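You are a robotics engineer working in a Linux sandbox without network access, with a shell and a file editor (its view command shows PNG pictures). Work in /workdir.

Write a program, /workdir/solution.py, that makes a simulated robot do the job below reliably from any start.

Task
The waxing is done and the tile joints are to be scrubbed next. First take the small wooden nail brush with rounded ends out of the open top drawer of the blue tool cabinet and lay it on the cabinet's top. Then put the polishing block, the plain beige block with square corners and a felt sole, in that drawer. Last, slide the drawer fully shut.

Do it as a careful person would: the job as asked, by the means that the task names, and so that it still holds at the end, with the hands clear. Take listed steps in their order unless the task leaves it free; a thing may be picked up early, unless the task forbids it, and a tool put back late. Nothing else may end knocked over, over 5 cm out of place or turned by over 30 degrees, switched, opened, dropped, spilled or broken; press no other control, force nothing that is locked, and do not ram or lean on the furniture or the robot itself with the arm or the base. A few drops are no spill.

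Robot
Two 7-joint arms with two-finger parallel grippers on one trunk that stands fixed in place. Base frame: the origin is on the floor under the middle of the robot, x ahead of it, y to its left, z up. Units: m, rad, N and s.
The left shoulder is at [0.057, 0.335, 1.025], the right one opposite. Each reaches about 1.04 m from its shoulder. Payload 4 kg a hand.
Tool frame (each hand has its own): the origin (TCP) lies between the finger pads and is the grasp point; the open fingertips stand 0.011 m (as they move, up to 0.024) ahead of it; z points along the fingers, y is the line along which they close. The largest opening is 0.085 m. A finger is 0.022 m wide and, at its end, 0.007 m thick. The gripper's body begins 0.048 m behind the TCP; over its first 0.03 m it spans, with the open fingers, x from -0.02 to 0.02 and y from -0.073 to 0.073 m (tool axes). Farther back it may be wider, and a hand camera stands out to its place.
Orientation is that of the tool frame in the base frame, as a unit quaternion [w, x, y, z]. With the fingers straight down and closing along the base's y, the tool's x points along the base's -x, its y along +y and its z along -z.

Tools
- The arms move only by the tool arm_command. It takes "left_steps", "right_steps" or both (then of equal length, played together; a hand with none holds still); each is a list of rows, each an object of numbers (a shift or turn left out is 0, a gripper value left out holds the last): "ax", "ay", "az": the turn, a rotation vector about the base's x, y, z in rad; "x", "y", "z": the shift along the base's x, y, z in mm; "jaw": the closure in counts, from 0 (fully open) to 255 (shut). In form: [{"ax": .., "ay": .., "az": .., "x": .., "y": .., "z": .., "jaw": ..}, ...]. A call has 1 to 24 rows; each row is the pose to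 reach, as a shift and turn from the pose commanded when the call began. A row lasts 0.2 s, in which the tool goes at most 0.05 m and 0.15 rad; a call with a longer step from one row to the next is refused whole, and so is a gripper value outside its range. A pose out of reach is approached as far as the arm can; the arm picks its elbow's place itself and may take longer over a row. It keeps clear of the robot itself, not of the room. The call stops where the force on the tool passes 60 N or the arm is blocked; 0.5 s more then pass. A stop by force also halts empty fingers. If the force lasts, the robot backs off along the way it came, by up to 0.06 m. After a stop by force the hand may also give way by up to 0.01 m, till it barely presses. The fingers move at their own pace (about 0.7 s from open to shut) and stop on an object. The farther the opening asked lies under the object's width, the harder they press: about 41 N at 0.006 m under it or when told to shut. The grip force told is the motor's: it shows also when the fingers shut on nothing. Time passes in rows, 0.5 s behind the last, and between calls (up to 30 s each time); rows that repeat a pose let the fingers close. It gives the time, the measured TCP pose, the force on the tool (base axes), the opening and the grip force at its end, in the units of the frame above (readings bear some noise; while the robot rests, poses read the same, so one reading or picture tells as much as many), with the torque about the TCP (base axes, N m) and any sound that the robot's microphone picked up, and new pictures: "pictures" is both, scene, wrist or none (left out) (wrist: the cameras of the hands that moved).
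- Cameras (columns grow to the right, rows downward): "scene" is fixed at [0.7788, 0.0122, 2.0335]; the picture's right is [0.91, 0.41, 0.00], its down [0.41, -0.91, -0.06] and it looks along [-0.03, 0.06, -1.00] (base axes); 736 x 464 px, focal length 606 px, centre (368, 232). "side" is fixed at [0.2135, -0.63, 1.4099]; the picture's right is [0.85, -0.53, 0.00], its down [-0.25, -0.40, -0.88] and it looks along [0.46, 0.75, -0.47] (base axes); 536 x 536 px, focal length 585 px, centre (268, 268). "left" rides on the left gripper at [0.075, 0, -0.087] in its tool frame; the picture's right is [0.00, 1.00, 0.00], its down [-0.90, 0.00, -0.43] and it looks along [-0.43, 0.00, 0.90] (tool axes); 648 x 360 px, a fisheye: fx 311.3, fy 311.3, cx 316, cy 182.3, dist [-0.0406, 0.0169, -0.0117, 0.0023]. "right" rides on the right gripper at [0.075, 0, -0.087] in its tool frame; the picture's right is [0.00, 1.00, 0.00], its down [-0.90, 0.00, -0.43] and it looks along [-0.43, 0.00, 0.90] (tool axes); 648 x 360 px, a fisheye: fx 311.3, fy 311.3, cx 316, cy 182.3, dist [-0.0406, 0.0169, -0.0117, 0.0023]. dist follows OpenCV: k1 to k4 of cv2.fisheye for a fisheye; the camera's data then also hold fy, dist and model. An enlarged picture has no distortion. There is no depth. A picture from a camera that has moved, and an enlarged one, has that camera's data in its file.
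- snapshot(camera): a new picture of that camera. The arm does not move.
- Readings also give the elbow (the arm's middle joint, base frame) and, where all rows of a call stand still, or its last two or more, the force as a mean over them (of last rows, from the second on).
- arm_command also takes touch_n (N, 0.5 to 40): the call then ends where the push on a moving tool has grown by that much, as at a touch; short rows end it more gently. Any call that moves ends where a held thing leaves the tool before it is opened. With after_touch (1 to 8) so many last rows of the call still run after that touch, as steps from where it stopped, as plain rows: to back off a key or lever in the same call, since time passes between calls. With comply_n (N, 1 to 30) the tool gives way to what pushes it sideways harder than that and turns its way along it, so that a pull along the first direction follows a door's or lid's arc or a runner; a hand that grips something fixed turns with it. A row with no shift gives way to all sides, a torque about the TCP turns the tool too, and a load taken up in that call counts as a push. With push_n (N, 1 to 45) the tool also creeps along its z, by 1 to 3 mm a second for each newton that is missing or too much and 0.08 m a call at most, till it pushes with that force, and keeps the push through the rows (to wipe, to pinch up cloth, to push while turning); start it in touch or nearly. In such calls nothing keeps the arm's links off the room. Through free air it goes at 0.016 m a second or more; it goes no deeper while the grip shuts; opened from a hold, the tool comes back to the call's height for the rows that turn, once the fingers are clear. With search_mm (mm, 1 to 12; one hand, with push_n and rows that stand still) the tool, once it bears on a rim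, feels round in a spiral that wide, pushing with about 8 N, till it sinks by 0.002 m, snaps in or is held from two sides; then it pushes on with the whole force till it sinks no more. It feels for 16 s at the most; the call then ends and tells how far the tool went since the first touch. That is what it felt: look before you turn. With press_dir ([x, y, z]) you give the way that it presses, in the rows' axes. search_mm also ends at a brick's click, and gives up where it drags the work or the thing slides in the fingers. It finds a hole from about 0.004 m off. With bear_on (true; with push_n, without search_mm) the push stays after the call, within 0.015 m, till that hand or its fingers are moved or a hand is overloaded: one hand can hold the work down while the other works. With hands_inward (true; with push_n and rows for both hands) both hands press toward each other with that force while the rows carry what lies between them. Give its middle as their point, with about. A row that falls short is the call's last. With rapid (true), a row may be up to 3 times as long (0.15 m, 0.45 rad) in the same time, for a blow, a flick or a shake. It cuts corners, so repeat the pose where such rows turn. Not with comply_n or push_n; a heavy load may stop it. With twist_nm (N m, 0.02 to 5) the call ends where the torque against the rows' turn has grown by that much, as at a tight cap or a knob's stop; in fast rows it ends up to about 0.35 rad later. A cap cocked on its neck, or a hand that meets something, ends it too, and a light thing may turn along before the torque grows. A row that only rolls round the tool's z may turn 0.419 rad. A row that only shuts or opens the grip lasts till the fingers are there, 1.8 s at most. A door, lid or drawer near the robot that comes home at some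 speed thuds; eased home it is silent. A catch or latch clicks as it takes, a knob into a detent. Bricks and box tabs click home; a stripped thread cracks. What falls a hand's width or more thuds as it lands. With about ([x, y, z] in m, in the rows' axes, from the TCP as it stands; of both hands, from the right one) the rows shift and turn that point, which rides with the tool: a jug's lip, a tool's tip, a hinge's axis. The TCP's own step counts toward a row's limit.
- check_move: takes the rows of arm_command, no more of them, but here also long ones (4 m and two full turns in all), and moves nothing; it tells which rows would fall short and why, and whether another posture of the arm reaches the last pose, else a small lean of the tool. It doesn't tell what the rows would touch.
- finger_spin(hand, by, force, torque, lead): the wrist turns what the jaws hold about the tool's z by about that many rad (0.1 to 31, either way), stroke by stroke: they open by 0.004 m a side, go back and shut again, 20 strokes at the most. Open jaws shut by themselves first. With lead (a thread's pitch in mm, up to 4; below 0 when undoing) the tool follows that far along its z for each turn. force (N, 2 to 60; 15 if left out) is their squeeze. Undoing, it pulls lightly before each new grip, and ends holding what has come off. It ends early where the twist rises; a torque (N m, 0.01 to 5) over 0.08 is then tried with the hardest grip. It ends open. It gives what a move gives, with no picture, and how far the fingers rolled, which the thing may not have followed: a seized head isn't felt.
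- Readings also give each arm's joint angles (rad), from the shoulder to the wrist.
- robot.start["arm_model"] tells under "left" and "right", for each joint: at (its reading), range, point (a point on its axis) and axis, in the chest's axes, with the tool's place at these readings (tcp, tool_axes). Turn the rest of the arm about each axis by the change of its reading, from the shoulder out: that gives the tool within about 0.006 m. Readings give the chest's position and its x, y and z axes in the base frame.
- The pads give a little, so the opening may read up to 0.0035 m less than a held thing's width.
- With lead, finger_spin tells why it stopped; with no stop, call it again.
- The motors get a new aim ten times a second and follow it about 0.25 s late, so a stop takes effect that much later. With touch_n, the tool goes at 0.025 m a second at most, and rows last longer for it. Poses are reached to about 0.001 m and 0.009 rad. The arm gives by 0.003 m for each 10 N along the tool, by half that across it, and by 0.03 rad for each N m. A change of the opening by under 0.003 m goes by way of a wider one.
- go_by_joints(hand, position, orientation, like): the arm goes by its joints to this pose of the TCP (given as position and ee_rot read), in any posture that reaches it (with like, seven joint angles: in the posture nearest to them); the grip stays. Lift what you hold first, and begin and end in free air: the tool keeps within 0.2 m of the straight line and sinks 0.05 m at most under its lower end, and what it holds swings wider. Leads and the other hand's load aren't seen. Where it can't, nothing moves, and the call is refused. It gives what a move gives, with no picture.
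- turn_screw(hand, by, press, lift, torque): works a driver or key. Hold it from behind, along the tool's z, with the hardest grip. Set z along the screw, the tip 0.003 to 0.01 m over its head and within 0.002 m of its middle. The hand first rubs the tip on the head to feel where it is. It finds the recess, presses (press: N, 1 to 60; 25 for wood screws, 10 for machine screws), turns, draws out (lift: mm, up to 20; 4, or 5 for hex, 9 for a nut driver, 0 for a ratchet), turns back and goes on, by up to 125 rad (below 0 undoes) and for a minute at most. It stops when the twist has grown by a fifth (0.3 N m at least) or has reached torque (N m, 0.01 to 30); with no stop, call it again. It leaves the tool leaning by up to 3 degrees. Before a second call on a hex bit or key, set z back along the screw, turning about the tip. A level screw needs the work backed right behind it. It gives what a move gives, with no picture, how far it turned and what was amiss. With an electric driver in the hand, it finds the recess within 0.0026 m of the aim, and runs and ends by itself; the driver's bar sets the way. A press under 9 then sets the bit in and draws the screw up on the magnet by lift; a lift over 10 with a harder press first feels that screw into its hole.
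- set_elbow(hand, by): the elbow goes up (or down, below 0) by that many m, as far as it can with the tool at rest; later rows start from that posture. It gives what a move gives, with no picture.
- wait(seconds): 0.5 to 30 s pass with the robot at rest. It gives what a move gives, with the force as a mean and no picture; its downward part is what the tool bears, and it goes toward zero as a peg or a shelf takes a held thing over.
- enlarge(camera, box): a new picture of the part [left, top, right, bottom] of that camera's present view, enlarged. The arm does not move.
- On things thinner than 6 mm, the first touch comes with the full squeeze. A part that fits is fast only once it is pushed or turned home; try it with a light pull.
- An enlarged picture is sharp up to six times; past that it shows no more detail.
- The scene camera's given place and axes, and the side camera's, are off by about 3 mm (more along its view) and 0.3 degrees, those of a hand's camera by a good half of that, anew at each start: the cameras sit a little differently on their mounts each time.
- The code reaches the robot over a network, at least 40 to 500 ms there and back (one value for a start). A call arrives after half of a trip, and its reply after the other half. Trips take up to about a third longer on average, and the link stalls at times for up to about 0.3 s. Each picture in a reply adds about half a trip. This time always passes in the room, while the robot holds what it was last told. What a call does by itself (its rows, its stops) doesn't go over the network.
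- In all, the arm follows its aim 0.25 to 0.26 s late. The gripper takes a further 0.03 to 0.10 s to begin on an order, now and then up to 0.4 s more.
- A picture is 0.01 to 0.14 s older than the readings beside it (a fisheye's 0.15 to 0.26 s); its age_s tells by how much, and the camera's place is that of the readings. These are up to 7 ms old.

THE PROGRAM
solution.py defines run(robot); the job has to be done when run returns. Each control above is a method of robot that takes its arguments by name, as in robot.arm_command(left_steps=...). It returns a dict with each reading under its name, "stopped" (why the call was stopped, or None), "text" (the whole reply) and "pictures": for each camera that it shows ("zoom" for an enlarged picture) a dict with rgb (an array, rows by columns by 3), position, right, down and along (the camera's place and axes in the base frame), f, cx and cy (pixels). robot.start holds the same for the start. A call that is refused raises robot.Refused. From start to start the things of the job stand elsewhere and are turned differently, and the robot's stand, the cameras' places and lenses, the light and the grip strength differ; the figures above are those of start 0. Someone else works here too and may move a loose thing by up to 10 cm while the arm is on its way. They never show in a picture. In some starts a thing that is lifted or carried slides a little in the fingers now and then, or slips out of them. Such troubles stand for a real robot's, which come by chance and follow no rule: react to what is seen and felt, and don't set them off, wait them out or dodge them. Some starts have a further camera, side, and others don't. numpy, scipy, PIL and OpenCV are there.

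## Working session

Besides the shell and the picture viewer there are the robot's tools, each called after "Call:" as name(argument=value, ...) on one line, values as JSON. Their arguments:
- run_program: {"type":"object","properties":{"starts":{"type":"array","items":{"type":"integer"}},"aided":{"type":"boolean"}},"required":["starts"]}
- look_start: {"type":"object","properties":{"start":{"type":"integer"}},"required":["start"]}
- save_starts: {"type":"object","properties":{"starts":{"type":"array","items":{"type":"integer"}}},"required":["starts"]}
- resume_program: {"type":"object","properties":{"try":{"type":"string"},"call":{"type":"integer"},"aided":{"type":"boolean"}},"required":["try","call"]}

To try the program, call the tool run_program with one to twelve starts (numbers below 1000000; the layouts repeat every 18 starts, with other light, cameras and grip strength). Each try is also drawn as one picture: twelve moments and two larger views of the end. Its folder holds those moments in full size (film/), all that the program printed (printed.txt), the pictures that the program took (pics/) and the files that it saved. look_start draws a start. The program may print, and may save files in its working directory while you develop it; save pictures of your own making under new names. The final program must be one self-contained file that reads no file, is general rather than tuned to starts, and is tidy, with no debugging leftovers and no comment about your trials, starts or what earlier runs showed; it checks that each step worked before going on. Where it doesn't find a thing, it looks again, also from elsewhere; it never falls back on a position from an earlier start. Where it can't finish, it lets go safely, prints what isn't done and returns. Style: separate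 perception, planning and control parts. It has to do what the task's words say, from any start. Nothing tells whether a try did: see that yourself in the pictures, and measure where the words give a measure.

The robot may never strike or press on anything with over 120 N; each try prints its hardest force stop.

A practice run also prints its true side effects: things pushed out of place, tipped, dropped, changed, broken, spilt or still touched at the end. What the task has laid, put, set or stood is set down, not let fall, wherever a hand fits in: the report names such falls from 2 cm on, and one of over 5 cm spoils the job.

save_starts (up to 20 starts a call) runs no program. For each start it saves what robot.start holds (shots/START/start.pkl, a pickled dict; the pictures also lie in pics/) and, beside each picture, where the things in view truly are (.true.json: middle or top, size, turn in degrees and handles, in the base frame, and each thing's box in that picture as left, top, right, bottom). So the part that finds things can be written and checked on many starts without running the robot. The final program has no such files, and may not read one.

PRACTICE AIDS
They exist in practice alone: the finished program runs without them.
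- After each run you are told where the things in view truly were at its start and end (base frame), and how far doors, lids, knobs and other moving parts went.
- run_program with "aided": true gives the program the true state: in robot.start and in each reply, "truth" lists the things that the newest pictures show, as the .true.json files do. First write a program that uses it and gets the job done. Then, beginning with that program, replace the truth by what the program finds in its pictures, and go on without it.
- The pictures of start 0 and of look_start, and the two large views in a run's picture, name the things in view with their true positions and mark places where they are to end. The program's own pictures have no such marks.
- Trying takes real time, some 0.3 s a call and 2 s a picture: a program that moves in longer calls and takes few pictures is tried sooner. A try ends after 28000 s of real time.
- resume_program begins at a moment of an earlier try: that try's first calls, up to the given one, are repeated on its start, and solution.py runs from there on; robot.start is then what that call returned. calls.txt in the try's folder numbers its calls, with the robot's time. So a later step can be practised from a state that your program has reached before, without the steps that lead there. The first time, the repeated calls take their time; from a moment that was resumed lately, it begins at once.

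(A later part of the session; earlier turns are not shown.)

```bash
cd /workdir && ls dev dev/parts && wc -l dev/parts/* solution.py
```

```text
dev:
avg.py
brief.sh
build.sh
colours.py
common.py
crop.py
ed.py
ends032.png
final_v6.py
final_v7.py
geo.py
grip.py
hook.py
kin0.py
looks.py
m0.png
m2.png
m407.png
m436.png
mkscenes.py
montage.py
moves.py
out.txt
out_after.txt
out_before.txt
ov2.py
overview.py
parts
parts_v1
parts_v2
parts_v3
parts_v4
parts_v5
parts_v7
probe_base.py
probe_drop.py
probe_state.py
probe_tip.py
resume.py
route_before.txt
scenes.pkl
sol.py
t_bottle.py
t_close.py
t_clut.py
t_clut2.py
t_col.py
t_col2.py
t_col3.py
t_col4.py
t_dbg.py
t_dims.py
t_drag.py
t_front.py
t_hb.py
t_hb2.py
t_kin.py
t_lookplan.py
t_looks.py
t_mc.py
t_mc2.py
t_nudge.py
t_over.py
t_perc.py
t_plan.py
t_r17.py
t_right.py
t_route.py
t_seq.py
t_show.py
t_side.py
t_x.py

dev/parts:
1_shapes.py
2_body.py
3_perception.py
4_planning.py
5_control.py
6_job.py
   319 dev/parts/1_shapes.py
   166 dev/parts/2_body.py
   521 dev/parts/3_perception.py
   650 dev/parts/4_planning.py
   112 dev/parts/5_control.py
   450 dev/parts/6_job.py
  2218 solution.py
  4436 total
```

```bash
cd /workdir && cat dev/parts/4_planning.py
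```

```text
# ======================================================================================
# Planning
# ======================================================================================

SUPPORTS = ("mat", "floor")
SWIVELS = np.array([0.0, -0.35, 0.35, -0.7, 0.7, -1.05, 1.05])
TIP_GAP = 0.0045
LIFT = 0.036
UP = np.array([0, 0, 1, 0, 0, 0])


def clearance(centres, radii, boxes, enough=0.08):
    """The least gap between each set of balls (n, m, 3) and the boxes.

    Heights are known better than places, so a gap to the mat or the drawer's floor counts fourfold.
    """
    room = np.full(len(centres), enough)
    middle = centres.mean(1)
    spread = (np.linalg.norm(centres - middle[:, None], axis=2) + radii).max(1)
    for box in boxes:
        close = box.distance(middle) - spread - box.margin < enough
        if close.any():
            gap = (box.distance(centres[close]) - radii).min(1) - box.margin
            room[close] = np.minimum(room[close], gap * (4 if box.name in SUPPORTS else 1))
    return room


def tool_clearance(balls, poses, boxes):
    """The least gap between the boxes and balls that ride on the tool, for poses (..., 6)."""
    flat = np.reshape(poses, (-1, 6))
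    return clearance(placed(balls, flat[:, :3], tool_axes(flat)), balls[:, 3], boxes).reshape(np.shape(poses)[:-1])


def crowding(room, least, ample):
    """A cost that grows from 0 with ample room to 1 with the least, and is endless below that."""
    return np.where(room < least, np.inf, ramp(room, ample, least) ** 2)


def clear_of_trunk(cabinet):
    """Whether the drawer's front keeps its distance from the robot's stand."""
    front = cabinet.to_base(lattice([PULL_U - cabinet.out], np.linspace(-PANEL_V, PANEL_V, 30), [0.89]))
    return clearance(front[None], np.zeros(len(front)), TRUNK)[0] > 0.015


def along_path(corners, step=0.015, turn=0.08):
    """Poses along the straight legs between the corners, a step or a turn apart at most."""
    poses = [np.asarray(corners[0], float)]
    for start, end in zip(corners[:-1], corners[1:]):
        change = np.asarray(end) - start
        count = int(np.ceil(max(np.linalg.norm(change[:3]) / step, np.linalg.norm(change[3:]) / turn, 1e-6)))
        poses += list(np.linspace(start, end, count + 1)[1:])
    return np.array(poses)


@dataclass(frozen=True)
class Hold:
    """How a thing sits in the fingers.

    With the tool at this tilt it has this rest, and its middle is so far ahead of the TCP and below it.
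    """
    rest: Rest
    tilt: float
    ahead: float
    below: float
    opening: float

    @property
    def name(self):
        return self.rest.name

    @property
    def width(self):
        return self.rest.size[1]

    @property
    def lift(self):
        """The shift that takes the open fingers up from round the thing."""
        return max(LIFT, self.rest.size[2] / 2 - self.below + 0.031) * UP

    def balls(self):
        half = np.array(self.rest.size) / 2 - 0.004
        points = lattice(np.linspace(-1, 1, 5), (-1, 0, 1), (-1, 1)) * half + [self.ahead, 0, -self.below]
        return np.column_stack([points @ tool_axes([0, 0, 0, 0, self.tilt, 0]), np.full(len(points), 0.004)])

    def hand(self):
        """The balls of the hand, both open and closed on the thing."""
        return np.unique(np.vstack([hand_balls(self.opening), hand_balls(self.width)]), axis=0)

    def poses(self, feet, yaws):
        """The tool's poses with the thing standing at these places."""
        points = feet - self.ahead * unit(yaws) + [0, 0, self.rest.size[2] / 2 + self.below]
        return np.column_stack([points, yaws, np.full(len(yaws), self.tilt), np.zeros(len(yaws))])

    def thing(self, pose, z):
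        """The thing as it lies when the tool has set it down at this pose."""
        x, y, _ = pose[:3] + self.ahead * unit(pose[3])
        return Thing(self.rest, x, y, z, pose[3])


@dataclass(frozen=True)
class Motion:
    """A hand's way through the corners of a path, and the posture that it starts in."""
    hand: str
    posture: np.ndarray
    path: np.ndarray
    cost: float


@dataclass(frozen=True)
class Pick:
    """The way in to a thing, ending in the grasp, the way up from there, and the way on to where it is set down."""
    thing: Thing
    hold: Hold
    approach: Motion
    lift: np.ndarray
    carry: np.ndarray
    cost: float


@dataclass(frozen=True)
class Grasps:
    """Many ways to take a thing and set it down in one rest.

    For each the tool's pose in the grasp and just over it, the hold's figures, and a cost.
    """
    rest: Rest
    poses: np.ndarray
    nears: np.ndarray
    figures: np.ndarray
    cost: np.ndarray


def lowest(balls, axes):
    """The height over the TCP of the lowest point of balls that ride on the tool, for tool axes (n, 3, 3)."""
    return (placed(balls, np.zeros(3), axes)[..., 2] - balls[:, 3]).min(1)


def higher_tip(opening, axes):
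    """The height over the TCP down to which both fingertips reach."""
    balls = hand_balls(opening)
    return np.max([lowest(balls[(balls[:, 2] > -0.01) & (side * balls[:, 1] > 0)], axes) for side in (-1, 1)], 0)


def grasps_across(thing, boxes):
    """Ways to take a thing across its width, with the tool headed about along it.

    The jaws may be somewhat askew or rolled, as they turn the thing square when they close.
    """
    length, width, height = thing.rest.size
    skew, tilt, roll, shift, extra = lattice(
        np.radians([0, -10, 10, -20, 20, -30, 30]), np.radians(np.arange(-52.5, 61, 7.5)),
        np.radians([0, -9, 9, -18, 18]), np.array([0, 0.14, 0.26, 0.37]) * length, (0, height / 3)).T
    axis, turns = unit(thing.yaw), np.column_stack([thing.yaw + skew, tilt, roll])
    axes = tool_axes(np.column_stack([np.zeros((len(tilt), 3)), turns]))
    tips, found = higher_tip(min(OPEN, width + 0.008), axes), []
    for opening in np.unique(np.minimum(OPEN, width + np.array([0.016, 0.025, 0.035]))):
        both = np.unique(np.vstack([hand_balls(opening), hand_balls(width)]), axis=0)
        rise = TIP_GAP + extra - lowest(both, axes)
        ahead, below = 0.008 * np.sin(tilt) + np.where(tilt < 0, -shift, shift), (rise - height / 2) / np.cos(roll)
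        beside = (below * np.sin(roll))[:, None] * unit(turns[:, 0] + np.pi / 2)
        grasp = np.column_stack([thing.foot - ahead[:, None] * axis - beside + rise[:, None] * UP[:3], turns])
        gap = tool_clearance(hand_balls(opening), grasp, [thing.box()])
        cost = (0.5 * (skew / 0.52) ** 2 + 1.2 * (roll / 0.31) ** 2 + 0.6 * (shift / 0.024) ** 2
                + 0.4 * ramp(np.abs(tilt), 0.4, 1.05) ** 2 + 0.1 * (tilt < 0)
                + 4 * crowding(height - rise - tips, 0.007, 0.023) + 1.7 * crowding(gap, 0.002, 0.012)
                + crowding(length / 2 - shift - np.abs(np.tan(skew)) * width / 2, 0.003, 0.006))
        keep = np.flatnonzero(np.isfinite(cost))
        room = tool_clearance(both, grasp[keep], boxes)
        keep, room = keep[room > 0.003], room[room > 0.003]
        for slant in (0, 1):
            lift = np.maximum(LIFT, height + 0.002 - extra[keep]) + 0.01 * np.abs(roll[keep])
            near = grasp[keep] + lift[:, None] * UP
            near[:, :3] -= slant * np.clip(LIFT * np.tan(tilt[keep]), -0.02, 0.02)[:, None] * axis
            least = np.minimum(room, tool_clearance(both, np.stack([near, (near + grasp[keep]) / 2]), boxes).min(0))
            found.append((grasp[keep], near, np.column_stack([tilt, ahead, below, np.full(len(tilt), opening)])[keep],
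                          cost[keep] + 2 * crowding(least, 0.003, 0.016)))
    return Grasps(thing.rest, *(np.concatenate(part) for part in zip(*found)))


def tipping(grasps, sign):
    """The same grasps for setting the thing down with the tool tilted a quarter turn up or down."""
    rest, (tilt, ahead, below, opening) = grasps.rest.rotated("y", -90 * sign), grasps.figures.T
    tilt, ahead, below = tilt + sign * np.pi / 2, sign * below, -sign * ahead
    axes = tool_axes(tilt[:, None] * [0, 0, 0, 0, 1, 0])
    gap = rest.size[2] / 2 + below + lowest(np.vstack([hand_balls(rest.size[1]), hand_balls(OPEN)]), axes)
    cost = crowding(gap, 0.002, 0.005) + crowding(-np.abs(tilt), -1.06, -0.6) + 0.6 * (ahead / 0.024) ** 2
    return replace(grasps, rest=rest, figures=np.column_stack([tilt, ahead, below, opening]), cost=grasps.cost + cost)


def grasp_options(thing, boxes, righting):
    """The grasps from each end of a thing; for righting it, those that tip it toward upright."""
    faced = [replace(thing, rest=thing.rest.rotated("z", -end), yaw=thing.yaw + np.radians(end))
             for end in (0, 90, 180, 270)]
    options = [grasps_across(each, boxes) for each in faced if each.rest.size[1] < OPEN - 0.004]
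    if righting:
        options = [tipping(each, sign) for each in options for sign in (-1, 1) if len(each.cost)]
        options = [each for each in options if each.rest.tips_needed < thing.rest.tips_needed]
    return options


def slides(thing, boxes):
    """The thing at places to which it can be slid in a straight line, each with its gap to the boxes there."""
    body = lattice(np.linspace(-0.5, 0.5, 7), (-0.5, 0, 0.5), (0.3, 0.9)) * (np.array(thing.rest.size) - 0.003)
    body, boxes = thing.foot + turned(body, thing.yaw), [box for box in boxes if box.name not in SUPPORTS]
    lengths = np.arange(0, 0.121, 0.005)
    for heading in thing.yaw + np.arange(16) * np.pi / 8:
        room = clearance(body + lengths[:, None, None] * unit(heading), np.zeros(len(body)), boxes)
        free = np.minimum.accumulate(room) > min(0.006, room[0] - 0.0015)
        for k in (k for k in (5, 10, 16, 24) if free[k]):
            dx, dy, _ = lengths[k] * unit(heading)
            yield replace(thing, x=thing.x + dx, y=thing.y + dy), room[k]


class Planner:
    """Finds motions of one arm while the other stands still, shunning those that have failed."""

    def __init__(self, hand, arms, joints, scene, failed=()):
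        self.hand, self.arm, self.joints, self.scene = hand, arms[hand], np.array(joints[hand]), scene
        other, = (name for name in HANDS if name != hand)
        self.robot = TRUNK + [Box("arm", x, y, 0.0, (r, r), (z - r, z + r), r, 0.01)
                              for x, y, z, r in arms[other].hull(joints[other])]
        self.failed = [motion.path[-1] for motion in failed if motion.hand == hand]
        self.random = np.random.default_rng(0)
        self.spots = {}

    # ---- postures ----

    def unwound(self, poses):
        """Poses with yaws counted from straight out of the shoulder, as the wrist can't turn through the back."""
        poses = np.array(poses, float)
        outward = self.arm.bearing(poses)
        poses[..., 3] = outward + wrap(poses[..., 3] - outward)
        return poses

    def reach_cost(self, poses):
        return crowding(ARM_REACH - self.arm.stretch(poses), 0.0, 0.04)

    def retry_cost(self, poses):
        """For poses (n, 6), a cost for each failed motion that was to end about there."""
        return sum(1.5 * (np.abs(self.unwound(poses) - end) @ [8, 8, 8, 1, 0.5, 1] < 0.5) for end in self.failed)

    def posture_cost(self, joints, boxes):
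        """For postures (n, 7), how near they are to the joints' limits and how near the links are to the boxes."""
        links = self.arm.link_balls(self.arm.forward(joints)[2])
        room = np.minimum(clearance(links, self.arm.radii, boxes),
                          clearance(links[:, 4:], self.arm.radii[4:], self.robot))
        return crowding(self.arm.slack(joints), 0.06, 0.3) + crowding(room, 0.015, 0.06)

    def postures(self, poses):
        """Postures (n, swivels, 7) for the poses; what is out of reach gives the posture of all zeros."""
        poses = np.repeat(np.reshape(poses, (-1, 6)), len(SWIVELS), 0)
        joints, miss = self.arm.solve(poses[:, :3], tool_axes(poses), np.resize(SWIVELS, len(poses)))
        return np.where(miss[:, None] < 0.001, joints, 0.0).reshape(-1, len(SWIVELS), 7)

    def follow_cost(self, starts, corners, boxes):
        """For each starting posture, the worst cost on the way through the corners."""
        poses = along_path(corners, 0.03, 0.15)
        joints, passed, miss = starts, [starts], np.zeros(len(starts))
        for position, axes in zip(poses[:, :3], tool_axes(poses)):
            joints, error = self.arm.follow(joints, position, axes, 3)
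            passed.append(joints)
            miss = np.maximum(miss, error)
        jump = np.abs(np.diff(passed, axis=0)).max((0, 2))
        cost = self.posture_cost(np.concatenate(passed), boxes).reshape(len(passed), -1).max(0)
        return cost + crowding(-jump, -0.6, -0.3) + np.where(miss < 0.001, 0, np.inf)

    def motion(self, corners, boxes):
        """The best posture to start in for a way through the corners."""
        starts = self.postures(corners[0])[0]
        cost = (self.follow_cost(starts, corners, boxes) + 0.15 * np.abs(SWIVELS)
                + 0.02 * np.abs(starts - self.joints).max(1))
        return Motion(self.hand, starts[cost.argmin()], np.array(corners), cost.min())

    # ---- through free air, by the joints ----

    def arm_clearance(self, joints):
        """The least gap between the whole arm and everything else, its own upper arm included."""
        tcp, axes, points, _ = self.arm.forward(joints)
        balls, links, radii = hand_balls(OPEN), self.arm.link_balls(points), self.arm.radii
        hand = placed(balls, tcp, axes)
        boxes = [replace(box, name="") for box in self.scene.boxes()]
        own = np.linalg.norm(hand[:, :, None] - links[:, None, :8], axis=3) - balls[:, 3:] - radii[:8]
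        return np.min([clearance(hand, balls[:, 3], boxes + self.robot), clearance(links, radii, boxes),
                       clearance(links[:, 4:], radii[4:], self.robot), own.min((1, 2))], 0)

    def transit(self, goal):
        """Postures to pass on a clear way to the goal, which is the last of them, or None."""
        ends = self.arm_clearance(np.array([self.joints, goal]))
        shares = np.linspace(0, 1, 13)[:, None]
        needed = np.minimum(0.03, np.minimum(ends[0] + 0.1 * shares, ends[1] + 0.1 * (2 - shares)) - 0.004)
        needed = np.concatenate([needed, np.minimum(0.03, ends[1] + 0.1 * (1 - shares) - 0.004)])[:, 0]
        for scatter, count in ((0.0, 1), (0.25, 60), (0.5, 120), (0.9, 200)):
            vias = (self.joints + goal) / 2 + scatter * self.random.normal(size=(count, 7))
            vias = vias[self.arm.slack(vias) > min(0.05, self.arm.slack((self.joints + goal) / 2) - 0.01)][:, None]
            ways = np.concatenate([self.joints + shares * (vias - self.joints), vias + shares * (goal - vias)], 1)
            spare = (self.arm_clearance(ways.reshape(-1, 7)).reshape(-1, len(needed)) - needed).min(1)
            length = np.linalg.norm(np.diff(ways, axis=1), axis=2).sum(1)
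            if (spare >= 0).any():
                via = vias[np.where(spare >= 0, length, np.inf).argmin(), 0]
                return [via, goal] if scatter else [goal]
< truncated lines 301-412 >
...       poses = hold.poses(feet, yaws)
            cost = cost + self.reach_cost(poses + hold.lift)
            order = np.argsort(cost)[:min(400, np.isfinite(cost).sum())]
            room = tool_clearance(hold.hand(), poses[order], self.scene.boxes(hold.name) + self.robot)
            cost = cost[order] + 2 * crowding(room, 0.006, 0.017)
            ranks = np.argsort(cost)[:np.isfinite(cost).sum()]
            self.spots[key] = feet[order[ranks]], yaws[order[ranks]], cost[ranks]
        feet, yaws, cost = self.spots[key]
        return hold.poses(feet, yaws), cost

    def free_spots(self, rest, z, keep_free):
        """Places and turns at which a thing has room round it, with costs."""
        cabinet = self.scene.cabinet
        near, far = (-0.195, 0.1) if z > LINTEL_Z else (INSIDE_U - cabinet.out + 0.03, -0.25)
        u, v, turn = lattice(np.arange(near, far, 0.012), np.arange(-0.3, 0.301, 0.015),
                             np.radians([0, -20, 20, -45, 45, -75, 75, -115, 115, -150, 150])).T
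        feet = cabinet.to_base(np.column_stack([u, v, np.full(len(u), z)]))
        yaws = self.arm.bearing(feet) + turn
        edge = lattice(np.linspace(-0.5, 0.5, 5), (-0.5, 0.5), [0]) * rest.size
        outline = cabinet.to_local(feet[:, None] + turned(edge[None], yaws[:, None]))
        cells = tuple(np.clip(np.round((outline[..., k] - grid[0]) / CELL).astype(int), 0, len(grid) - 1)
                      for k, grid in enumerate((GRID_U, GRID_V)))
        room, kept = (room_map[cells].min(1) for room_map in self.room_maps(rest.name, z, keep_free))
        cost = 2 * crowding(room, 0.007, 0.035) + 3 * ramp(kept, 0.03, 0.0) + 0.15 * np.abs(turn)
        feet, yaws, cost = (each[np.isfinite(cost)] for each in (feet, yaws, cost))
        if rest.tips_needed and len(cost):
            cost += self.righting_cost(rest, feet, yaws)
        return feet, yaws, cost

    def righting_cost(self, rest, feet, yaws):
        """How awkward it is to go on righting a block from these places.

        The next grasp slants in along it, or from over its wooden back if it stands on end.
        """
        headings = yaws + (np.arctan2(-rest.up[1], -rest.up[0]) if rest.tips_needed == 1 else 0.0)
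        poses = np.column_stack([feet + 0.65 * rest.size[2] * UP[:3], headings, np.tile([0.8, 0.0], (len(feet), 1))])
        boxes = replace(self.scene, things={}).boxes()
        joints, miss = self.arm.solve(poses[:, :3], tool_axes(poses), np.zeros(len(poses)))
        cost = (self.posture_cost(joints, boxes) + self.reach_cost(poses) + np.where(miss < 0.001, 0, np.inf)
                + crowding(tool_clearance(hand_balls(OPEN)[::3], poses, boxes + self.robot), 0.002, 0.02))
        return np.minimum(cost, 3.0)

    def room_maps(self, name, z, keep_free):
        """On the cabinet's grid, the distance to the nearest edge or thing, and to the room to be kept free."""
        cabinet = self.scene.cabinet
        cells = grid_cells(cabinet, z)
        inside = region(cabinet, z, 0.0) & ((z > LINTEL_Z) | (GRID_U[:, None] < -BODY_U + 0.01))
        room = cv2.distanceTransform(inside.astype(np.uint8), cv2.DIST_L2, 5) * CELL + 0.003 * inside
        for box in self.scene.loose(name):
            if (box.z[0] > LINTEL_Z) == (z > LINTEL_Z):
                room = np.minimum(room, box.level_distance(cells) - box.margin)
        kept = np.where(inside & self.scene.odd, 0, 1).astype(np.uint8)
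        for *centre, radius in keep_free:
            u, v, _ = cabinet.to_local(centre)
            cell = round((v - GRID_V[0]) / CELL), round((u - GRID_U[0]) / CELL)
            cv2.circle(kept, cell, round(radius / CELL), 0, -1)
        return room, cv2.distanceTransform(kept, cv2.DIST_L2, 5) * CELL

    def carries(self, hold, start, z, keep_free, count):
        """A few different paths, with their costs, from the start to setting the held thing down."""
        poses, cost = self.places(hold, z, keep_free)
        cost = cost + 0.8 * np.linalg.norm(poses[:, :2] - start[:2], axis=1) + 0.1 * np.abs(poses[:, 3] - start[3])
        for _ in range(count):
            if not np.isfinite(cost).any():
                return
            place, own = poses[cost.argmin()], cost.min()
            cost = np.where(np.abs(poses - place) @ [10, 10, 0, 1, 0, 0] < 0.9, np.inf, cost)
            above = place + hold.lift
            vias, way = self.route(start, above, hold, self.scene.boxes(hold.name))
            if np.isfinite(way):
                yield np.array([start, *vias, above, place]), own + way

    def carry(self, hold, start, z, keep_free):
        """The best motion from the present posture to setting the held thing down."""
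        best = Motion(self.hand, self.joints, None, np.inf)
        for path, cost in self.carries(hold, self.unwound(start), z, keep_free, 6):
            cost += self.follow_cost(self.joints[None], path, self.scene.boxes(hold.name))[0]
            if cost < best.cost:
                best = Motion(self.hand, self.joints, path, cost)
        return best

    # ---- picking ----

    def way_out(self, pose, opening):
        """A pose in free air behind or over the given one, in a list that is empty if there is none."""
        back = np.append(-tool_axes(pose)[:, 2], np.zeros(3))
        steps = ((0.05, 0.02), (0.09, 0.0), (0.02, 0.06), (0.1, 0.04), (0.16, 0.02), (0.16, 0.08), (0.0, 0.16))
        poses = np.array([pose + a * back + b * UP for a, b in steps])
        boxes = [replace(box, name="") for box in self.scene.boxes()] + self.robot
        way = tool_clearance(hand_balls(opening), np.linspace(pose, poses, 8)[1:], boxes).min(0)
        cost = (crowding(tool_clearance(hand_balls(OPEN), poses, boxes), 0.025, 0.05) + crowding(way, 0.004, 0.02)
                + 0.3 * self.reach_cost(poses) + 0.05 * np.arange(len(poses)))
        return [poses[cost.argmin()]] if np.isfinite(cost.min()) else []

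    def still_clear(self, hold, path):
        """Whether a carry that was planned earlier is still free, and its place too."""
        boxes, poses = self.scene.boxes(hold.name), along_path(path)
        walls = [box for box in boxes if box.name not in SUPPORTS]
        return (tool_clearance(hold.hand(), poses, boxes).min() > 0.001
                and tool_clearance(hold.balls(), poses, walls).min() > -0.002)

    def adjusted(self, pick, thing):
        """The pick moved along with a new measure of its thing, or None if it has to be planned anew."""
        old = pick.thing
        turn = wrap(thing.yaw - old.yaw, np.pi)
        alike = turned(thing.rest.up, thing.yaw) @ turned(old.rest.up, old.yaw) > 0.9 or thing.name == BRUSH
        if (not alike or thing.rest.size != old.rest.size
                or np.linalg.norm(thing.foot - old.foot) > 0.012 or abs(turn) > 0.14):
            return None
        path, lift = pick.approach.path.copy(), pick.lift.copy()
        for poses in (path[2:], lift):
            poses[:, :3] = turned(poses[:, :3] - old.foot, turn) + thing.foot
            poses[:, 3] += turn
        room = tool_clearance(pick.hold.hand(), along_path(path), self.scene.boxes(thing.name)).min()
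        if room < 0.0005 or self.arm.stretch(path).max() > ARM_REACH + 0.004:
            return None
        return replace(pick, thing=thing, approach=replace(pick.approach, path=path), lift=lift,
                       carry=np.vstack([lift[-1], pick.carry[1:]]))

    def lift(self, hold, grasp, near, boxes):
        """The corners and the cost of the way up with a thing: straight, or first sideways from under an overhang."""
        length, heading = lattice((0.025, 0.045, 0.065), np.arange(12) * np.pi / 6).T
        lows = grasp + 0.004 * UP + np.pad(length[:, None] * unit(heading), ((0, 0), (0, 3)))
        walls = [box for box in boxes if box.name not in SUPPORTS]
        for ways, extra in ((np.array([[(grasp + near) / 2, near]]), 0.0),
                            (np.stack([lows, lows + (near[2] - grasp[2]) * UP], 1), 0.5 + 10 * length)):
            poses = np.concatenate([np.linspace(grasp, ways[:, 0], 5), np.linspace(ways[:, 0], ways[:, 1], 4)[1:]])
            thing, hand = (tool_clearance(balls, poses, walls) for balls in (hold.balls(), hand_balls(hold.width)))
            cost = (extra + crowding(thing[2:].min(0) - np.minimum(thing[0], 0.0), -0.002, 0.008)
                    + crowding(hand.min(0), 0.002, 0.006) + np.where(self.reach_cost(ways).max(1) > 1, np.inf, 0))
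            if np.isfinite(cost.min()):
                break
        return ways[cost.argmin(), 0 if len(ways) > 1 else 1:], cost.min()

    def pick(self, thing, options, z, keep_free, bound):
        """The best way to take a thing and set it down at the height z, or None if none costs less than the bound."""
        grasps, nears = self.unwound(options.poses), self.unwound(options.nears)
        nears[:, 3] = grasps[:, 3]
        cost = options.cost + np.maximum(self.reach_cost(grasps), self.reach_cost(nears)) + self.retry_cost(grasps)
        order = np.argsort(cost)[:(cost + 0.5 < bound).sum()]
        _, firsts = np.unique(np.round(grasps[order, 3:], 2), axis=0, return_index=True)
        order = order[np.sort(firsts)][:150]
        if not len(order):
            return None
        boxes = self.scene.boxes(thing.name)
        holds = [Hold(options.rest, *options.figures[k]) for k in order]
        ease = self.posture_cost(self.postures(grasps[order]).reshape(-1, 7), boxes).reshape(len(order), -1).min(1)
        room = np.array([self.places(hold, z, keep_free)[1].min(initial=np.inf) if np.isfinite(each) else np.inf
                         for hold, each in zip(holds, ease)])
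        least, best = cost[order] + ease + room, None
        for rank in np.argsort(least)[:30]:
            if least[rank] + 0.5 >= bound:
                break
            k, hold = order[rank], holds[rank]
            lift, total = self.lift(hold, grasps[k], nears[k], boxes)
            total += cost[k]
            if total + room[rank] >= bound:
                continue
            for path, way in self.carries(hold, lift[-1], z, keep_free, 2):
                via = path[1] if len(lift) == 1 else nears[k]
                standoff = self.way_out(via, hold.opening)
                if not standoff or total + way >= bound:
                    continue
                approach = [*standoff, via, nears[k], grasps[k]]
                motion = self.motion([*approach, *lift, *path[1:]], boxes)
                if total + way + motion.cost < bound:
                    bound = total + way + motion.cost
                    best = Pick(thing, hold, replace(motion, path=np.array(approach)), lift, path, bound)
                    break
        return best

    def drag(self, thing, goal):
        """The motion that slides a thing to the goal with the shut fingertips pressed on its top."""
        balls, boxes = hand_balls(0.0), self.scene.boxes(thing.name)
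        turn, tilt, along, across = lattice(np.radians([0, -25, 25, -50, 50, -85, 85]), np.radians([0, 20, 35, 50, 65]),
                                            (0, -0.2, 0.2, -0.37, 0.37), (0, -0.32, 0.32)).T
        spots = thing.foot + turned(np.column_stack([along, across, np.ones(len(turn))]) * thing.rest.size, thing.yaw)
        yaw, ahead = self.arm.bearing(spots) + turn, fingertip(0.0) * np.sin(tilt) - 0.011 * np.cos(tilt) * (tilt > 0)
        start = np.column_stack([spots - ahead[:, None] * unit(yaw), yaw, tilt, np.zeros(len(turn))])
        start[:, 2] -= lowest(balls[balls[:, 2] > 0], tool_axes(start))
        end = start + np.append(goal.foot - thing.foot, np.zeros(3))
        paths = np.stack([start + 0.015 * UP, start, end, end + 0.015 * UP], 1)
        way = np.concatenate([np.linspace(paths[:, 1], paths[:, 2], 5), np.linspace(paths[:, 0], paths[:, 3], 3)])
        cost = (6 * (along ** 2 + across ** 2) + 0.3 * np.abs(turn) + self.reach_cost(paths).max(1)
                + 3 * self.retry_cost(paths[:, -1]))
        near = np.isfinite(cost)
        cost[near] += 2 * crowding(tool_clearance(balls, way[:, near], boxes + self.robot).min(0), 0.003, 0.016)
        for k in np.argsort(cost)[:4]:
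            standoff = self.way_out(paths[k, 0], 0.0) if np.isfinite(cost[k]) else []
            if standoff:
                motion = self.motion([*standoff, *paths[k]], boxes)
                if np.isfinite(motion.cost):
                    return replace(motion, cost=motion.cost + cost[k])
        return Motion(self.hand, self.joints, None, np.inf)


def plan_pick(planners, thing, z, righting=False, keep_free=()):
    """The best way for either hand to take a thing and set it down at the height z, or None."""
    found = [((options.cost + planner.reach_cost(options.poses)).min(), planner, options)
             for options in grasp_options(thing, planners[0].scene.boxes(thing.name), righting)
             for planner in planners if len(options.cost)]
    best = None
    for _, planner, options in sorted(found, key=lambda each: each[0]):
        best = planner.pick(thing, options, z, keep_free, best.cost if best else np.inf) or best
    return best


def plan_drag(planners, thing, z, bound, keep_free=()):
    """The motion of the best slide after which a thing's pick costs less than the bound, or None."""
    boxes, found = planners[0].scene.boxes(thing.name), []
    grasps = np.unique(np.vstack([np.column_stack([each.poses, each.cost])[each.cost < 2.5]
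                                  for each in grasp_options(thing, [], False)]), axis=0)
    for goal, room in slides(thing, boxes):
        poses = grasps[:, :6] + np.append(goal.foot - thing.foot, np.zeros(3))
        cost = grasps[:, 6] + np.min([planner.reach_cost(poses) for planner in planners], 0)
        easiest = np.argsort(cost)[:400]
        ease = cost[easiest] + 2 * crowding(tool_clearance(hand_balls(OPEN), poses[easiest], boxes), 0.003, 0.016)
        found.append((ease.min() + ramp(room, 0.04, 0.01) + 4 * np.linalg.norm(goal.foot - thing.foot), goal))
    best, tried = None, 0
    for ease, goal in sorted(found, key=lambda each: each[0]):
        if ease >= bound or tried == 6:
            break
        motion = min((planner.drag(thing, goal) for planner in planners), key=lambda each: each.cost)
        if ease + 0.5 * motion.cost < bound:
            pick, tried = plan_pick(planners, goal, z, False, keep_free), tried + 1
            if pick and pick.cost + 0.5 * motion.cost < bound:
                best, bound = motion, pick.cost + 0.5 * motion.cost
    return best


def swept_low(pick):
    """The balls of the hand and the thing that pass low over the top during a pick."""
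    poses = along_path([pick.approach.path[-1], *pick.lift, *pick.carry[1:3]], 0.02)
    balls = np.vstack([pick.hold.hand(), pick.hold.balls()])
    centres = placed(balls, poses[:, :3], tool_axes(poses)).reshape(-1, 3)
    balls = np.column_stack([centres, np.resize(balls[:, 3], len(centres))])
    return balls[balls[:, 2] - balls[:, 3] < MAT_Z + 0.048]
```

```bash
cd /workdir && sed -n 298,416p dev/parts/4_planning.py
```

```text
            if (spare >= 0).any():
                via = vias[np.where(spare >= 0, length, np.inf).argmin(), 0]
                return [via, goal] if scatter else [goal]
        return None

    def parking(self, camera):
        """Folded postures, the best first, that keep the arm off the work and out of the camera's sight of it."""
        cabinet = self.scene.cabinet
        heading, upper, rise = lattice(np.arange(-2.4, 2.41, 0.2), (-0.4, -0.05), (0.0, 0.55)).T
        elbow, zero = np.pi / 2 - rise - upper, np.zeros(len(upper))
        joints = np.column_stack([self.arm.signs[0] * heading, upper, zero, elbow, zero,
                                  np.minimum(np.pi - upper - elbow, 1.85), zero])
        tcp, _, points, _ = self.arm.forward(joints)
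        marks = np.concatenate([points[:, 3:], tcp[:, None]], 1)
        work = cabinet.box("work", (PULL_U - cabinet.out - 0.1, BODY_U), (-BODY_V, BODY_V), (MAT_Z - 0.02, MAT_Z))
        shadows = marks + (marks - camera) * (marks[..., 2:] - MAT_Z) / (camera[2] - marks[..., 2:])
        own_side = (marks[..., 1] * np.sign(self.arm.shoulder[1])).min(1)
        cost = (3 * crowding(self.arm_clearance(joints), 0.035, 0.08) + ramp(own_side, 0.33, 0.1)
                + ramp(work.level_distance(marks).min(1), 0.25, -0.1) ** 2 * 2
                + ramp(work.level_distance(shadows).min(1), 0.08, -0.1) + ramp(-marks[..., 0].min(1), 0.0, 0.3)
                + 0.1 * np.abs(joints - self.joints)[:, :6].max(1))
        return joints[[k for k in np.argsort(cost)[:8] if np.isfinite(cost[k])]]

    def best_stroke(self, paths, extra_costs, balls, boxes):
        """The best motion among paths of the tool that are given whole."""
        best = Motion(self.hand, self.joints, None, np.inf)
        for path, extra in zip(paths, extra_costs):
            path = np.array(path)
            path[:, 3] = self.unwound(path[0])[3]
            room = tool_clearance(balls, along_path(path), boxes + self.robot).min()
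            cost = extra + crowding(room, 0.008, 0.03) + self.reach_cost(path).max()
            if cost < best.cost:
                motion = self.motion(path, self.scene.boxes())
                cost += motion.cost + crowding(self.arm_clearance(motion.posture[None])[0], 0.02, 0.05)
                if cost < best.cost:
                    best = replace(motion, cost=cost)
        return best

    # ---- looking and moving the drawer ----

    def lookout(self, u, v, z, tilt):
        """The motion to about this place over the drawer, from where the hand camera looks toward the cabinet."""
        cabinet, offsets = self.scene.cabinet, lattice((0, -0.05), (0, -0.08, 0.08), (0, 0.06), (0, -0.4, 0.4))
        paths = [[[*cabinet.to_base([u + du, v + dv, z + dz]), cabinet.yaw + turn - 1.5 * (v + dv), tilt, 0]]
                 for du, dv, dz, turn in offsets]
        return self.best_stroke(paths, np.abs(offsets) @ [3, 3, 3, 1], hand_balls(OPEN), self.scene.boxes())

    def push(self):
        """The motion that pushes the drawer home with shut fingers: down before the pull, and along u."""
        cabinet, tip, paths, costs = self.scene.cabinet, fingertip(0.0), [], []
        for v, tilt in lattice((0, -0.08, 0.08, -0.16, 0.16, -0.23, 0.23), np.radians([25, 40, 12])):
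            ahead, below = tip * np.sin(tilt) + 0.011 * np.cos(tilt), tip * np.cos(tilt) - 0.011 * np.sin(tilt)
            shut = np.array([PULL_U - ahead, v, np.mean(PULL_Z) + below - 0.002])
            points = shut - [[cabinet.out + 0.03, 0, -0.09], [cabinet.out + 0.03, 0, 0], [0, 0, 0]]
            paths.append([[*point, cabinet.yaw, tilt, 0] for point in cabinet.to_base(points)])
            costs.append(3 * abs(v) + abs(tilt - np.radians(25)))
        boxes = cabinet.body() + cabinet.neighbours() + self.scene.loose()
        return self.best_stroke(paths, costs, hand_balls(0.0), [box for box in boxes if box.z[1] > PANEL_Z])

    def pull(self, out):
        """The motion that draws the drawer this far out with shut fingers hooked behind its front."""
        cabinet, paths, costs = self.scene.cabinet, [], []
        for v in (0, -0.08, 0.08, -0.16, 0.16, -0.23, 0.23):
            start, end, z = INSIDE_U - cabinet.out + 0.03, INSIDE_U - out + 0.011, PANEL_Z - 0.002
            points = [(start, v, z + 0.1), (start, v, z), (end, v, z)]
            paths.append([[*point, cabinet.yaw, 0, 0] for point in cabinet.to_base(points)])
            costs.append(3 * abs(v))
        return self.best_stroke(paths, costs, hand_balls(0.0),
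                                cabinet.body() + cabinet.neighbours() + self.scene.loose())

    # ---- carrying and setting down ----

    def route(self, start, end, hold, boxes):
        """Two corners between two poses that carry a held thing clear of the boxes, and the cost.

        Where it can be had, there is room for the thing even if it hangs lower in the fingers than it should.
        """
        corners = np.array([start, start, end, end])
        corners[1:3, 2] = max(start[2], end[2]) + 0.016
        for corner in corners[1:3]:
            for _ in range(12):
                if self.arm.stretch(corner) > ARM_REACH - 0.012:
                    corner[:3] -= 0.005 * unit(self.arm.bearing(corner))
        shares = np.concatenate([np.linspace(0, 1, 8), 1 + np.linspace(0, 1, 18)[1:], 2 + np.linspace(0, 1, 8)[1:]])
        blend = np.maximum(0, 1 - np.abs(shares[:, None] - np.arange(4)))
        hand, held, boxes = hold.hand(), hold.balls(), boxes + self.robot
        sagging = held + [0, 0, 0.02, 0]
        best, best_cost = corners, np.inf
        for scatter, count in ((0.0, 1), (0.03, 40), (0.03, 40), (0.015, 30)):
            tries = np.tile(best, (count, 1, 1))
            tries[:, 1:3, :3] += scatter * self.random.normal(size=(count, 2, 3))
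            tries[:, 1:3, 2] = np.maximum(tries[:, 1:3, 2], [start[2], end[2]])
            poses = blend @ tries
            rooms = np.stack([tool_clearance(hand, poses, boxes), tool_clearance(held, poses, boxes) + 0.004,
                              np.maximum(tool_clearance(sagging, poses, boxes) + 0.014, 0.008),
                              0.4 * (ARM_REACH - self.arm.stretch(poses)) + 0.003]).min(0)
            tight = np.maximum(0, 0.02 - rooms) / 0.017
            cost = (tight ** 2).max(1) + (tight ** 2).mean(1) + 100 * (tight.max(1) > 1)
            cost += 0.5 * np.linalg.norm(np.diff(tries[..., :3], axis=1), axis=2).sum(1) + 2 * tries[:, 1:3, 2].max(1)
            cost -= 2 * corners[1, 2]
            if cost.min() < best_cost:
                best, best_cost, worst = tries[cost.argmin()], cost.min(), tight[cost.argmin()]
            if worst.max() < max(0.25, worst[[0, -1]].max() + 0.02) and worst.max() <= 1:
                break
        return best[1:3], best_cost if best_cost < 100 else np.inf

    def places(self, hold, z, keep_free):
        """Poses at which the hand can set a held thing down on the top or in the drawer, and costs, the best first."""
        lying = (z, *np.round([*hold.rest.size, *hold.rest.up], 3))
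        key = (lying, *np.round([hold.tilt, hold.ahead, hold.below, hold.opening], 2))
        if lying not in self.spots:
            self.spots[lying] = self.free_spots(hold.rest, z, keep_free)
        if key not in self.spots:
            feet, yaws, cost = self.spots[lying]
            poses = hold.poses(feet, yaws)
            cost = cost + self.reach_cost(poses + hold.lift)
            order = np.argsort(cost)[:min(400, np.isfinite(cost).sum())]
            room = tool_clearance(hold.hand(), poses[order], self.scene.boxes(hold.name) + self.robot)
            cost = cost[order] + 2 * crowding(room, 0.006, 0.017)
```

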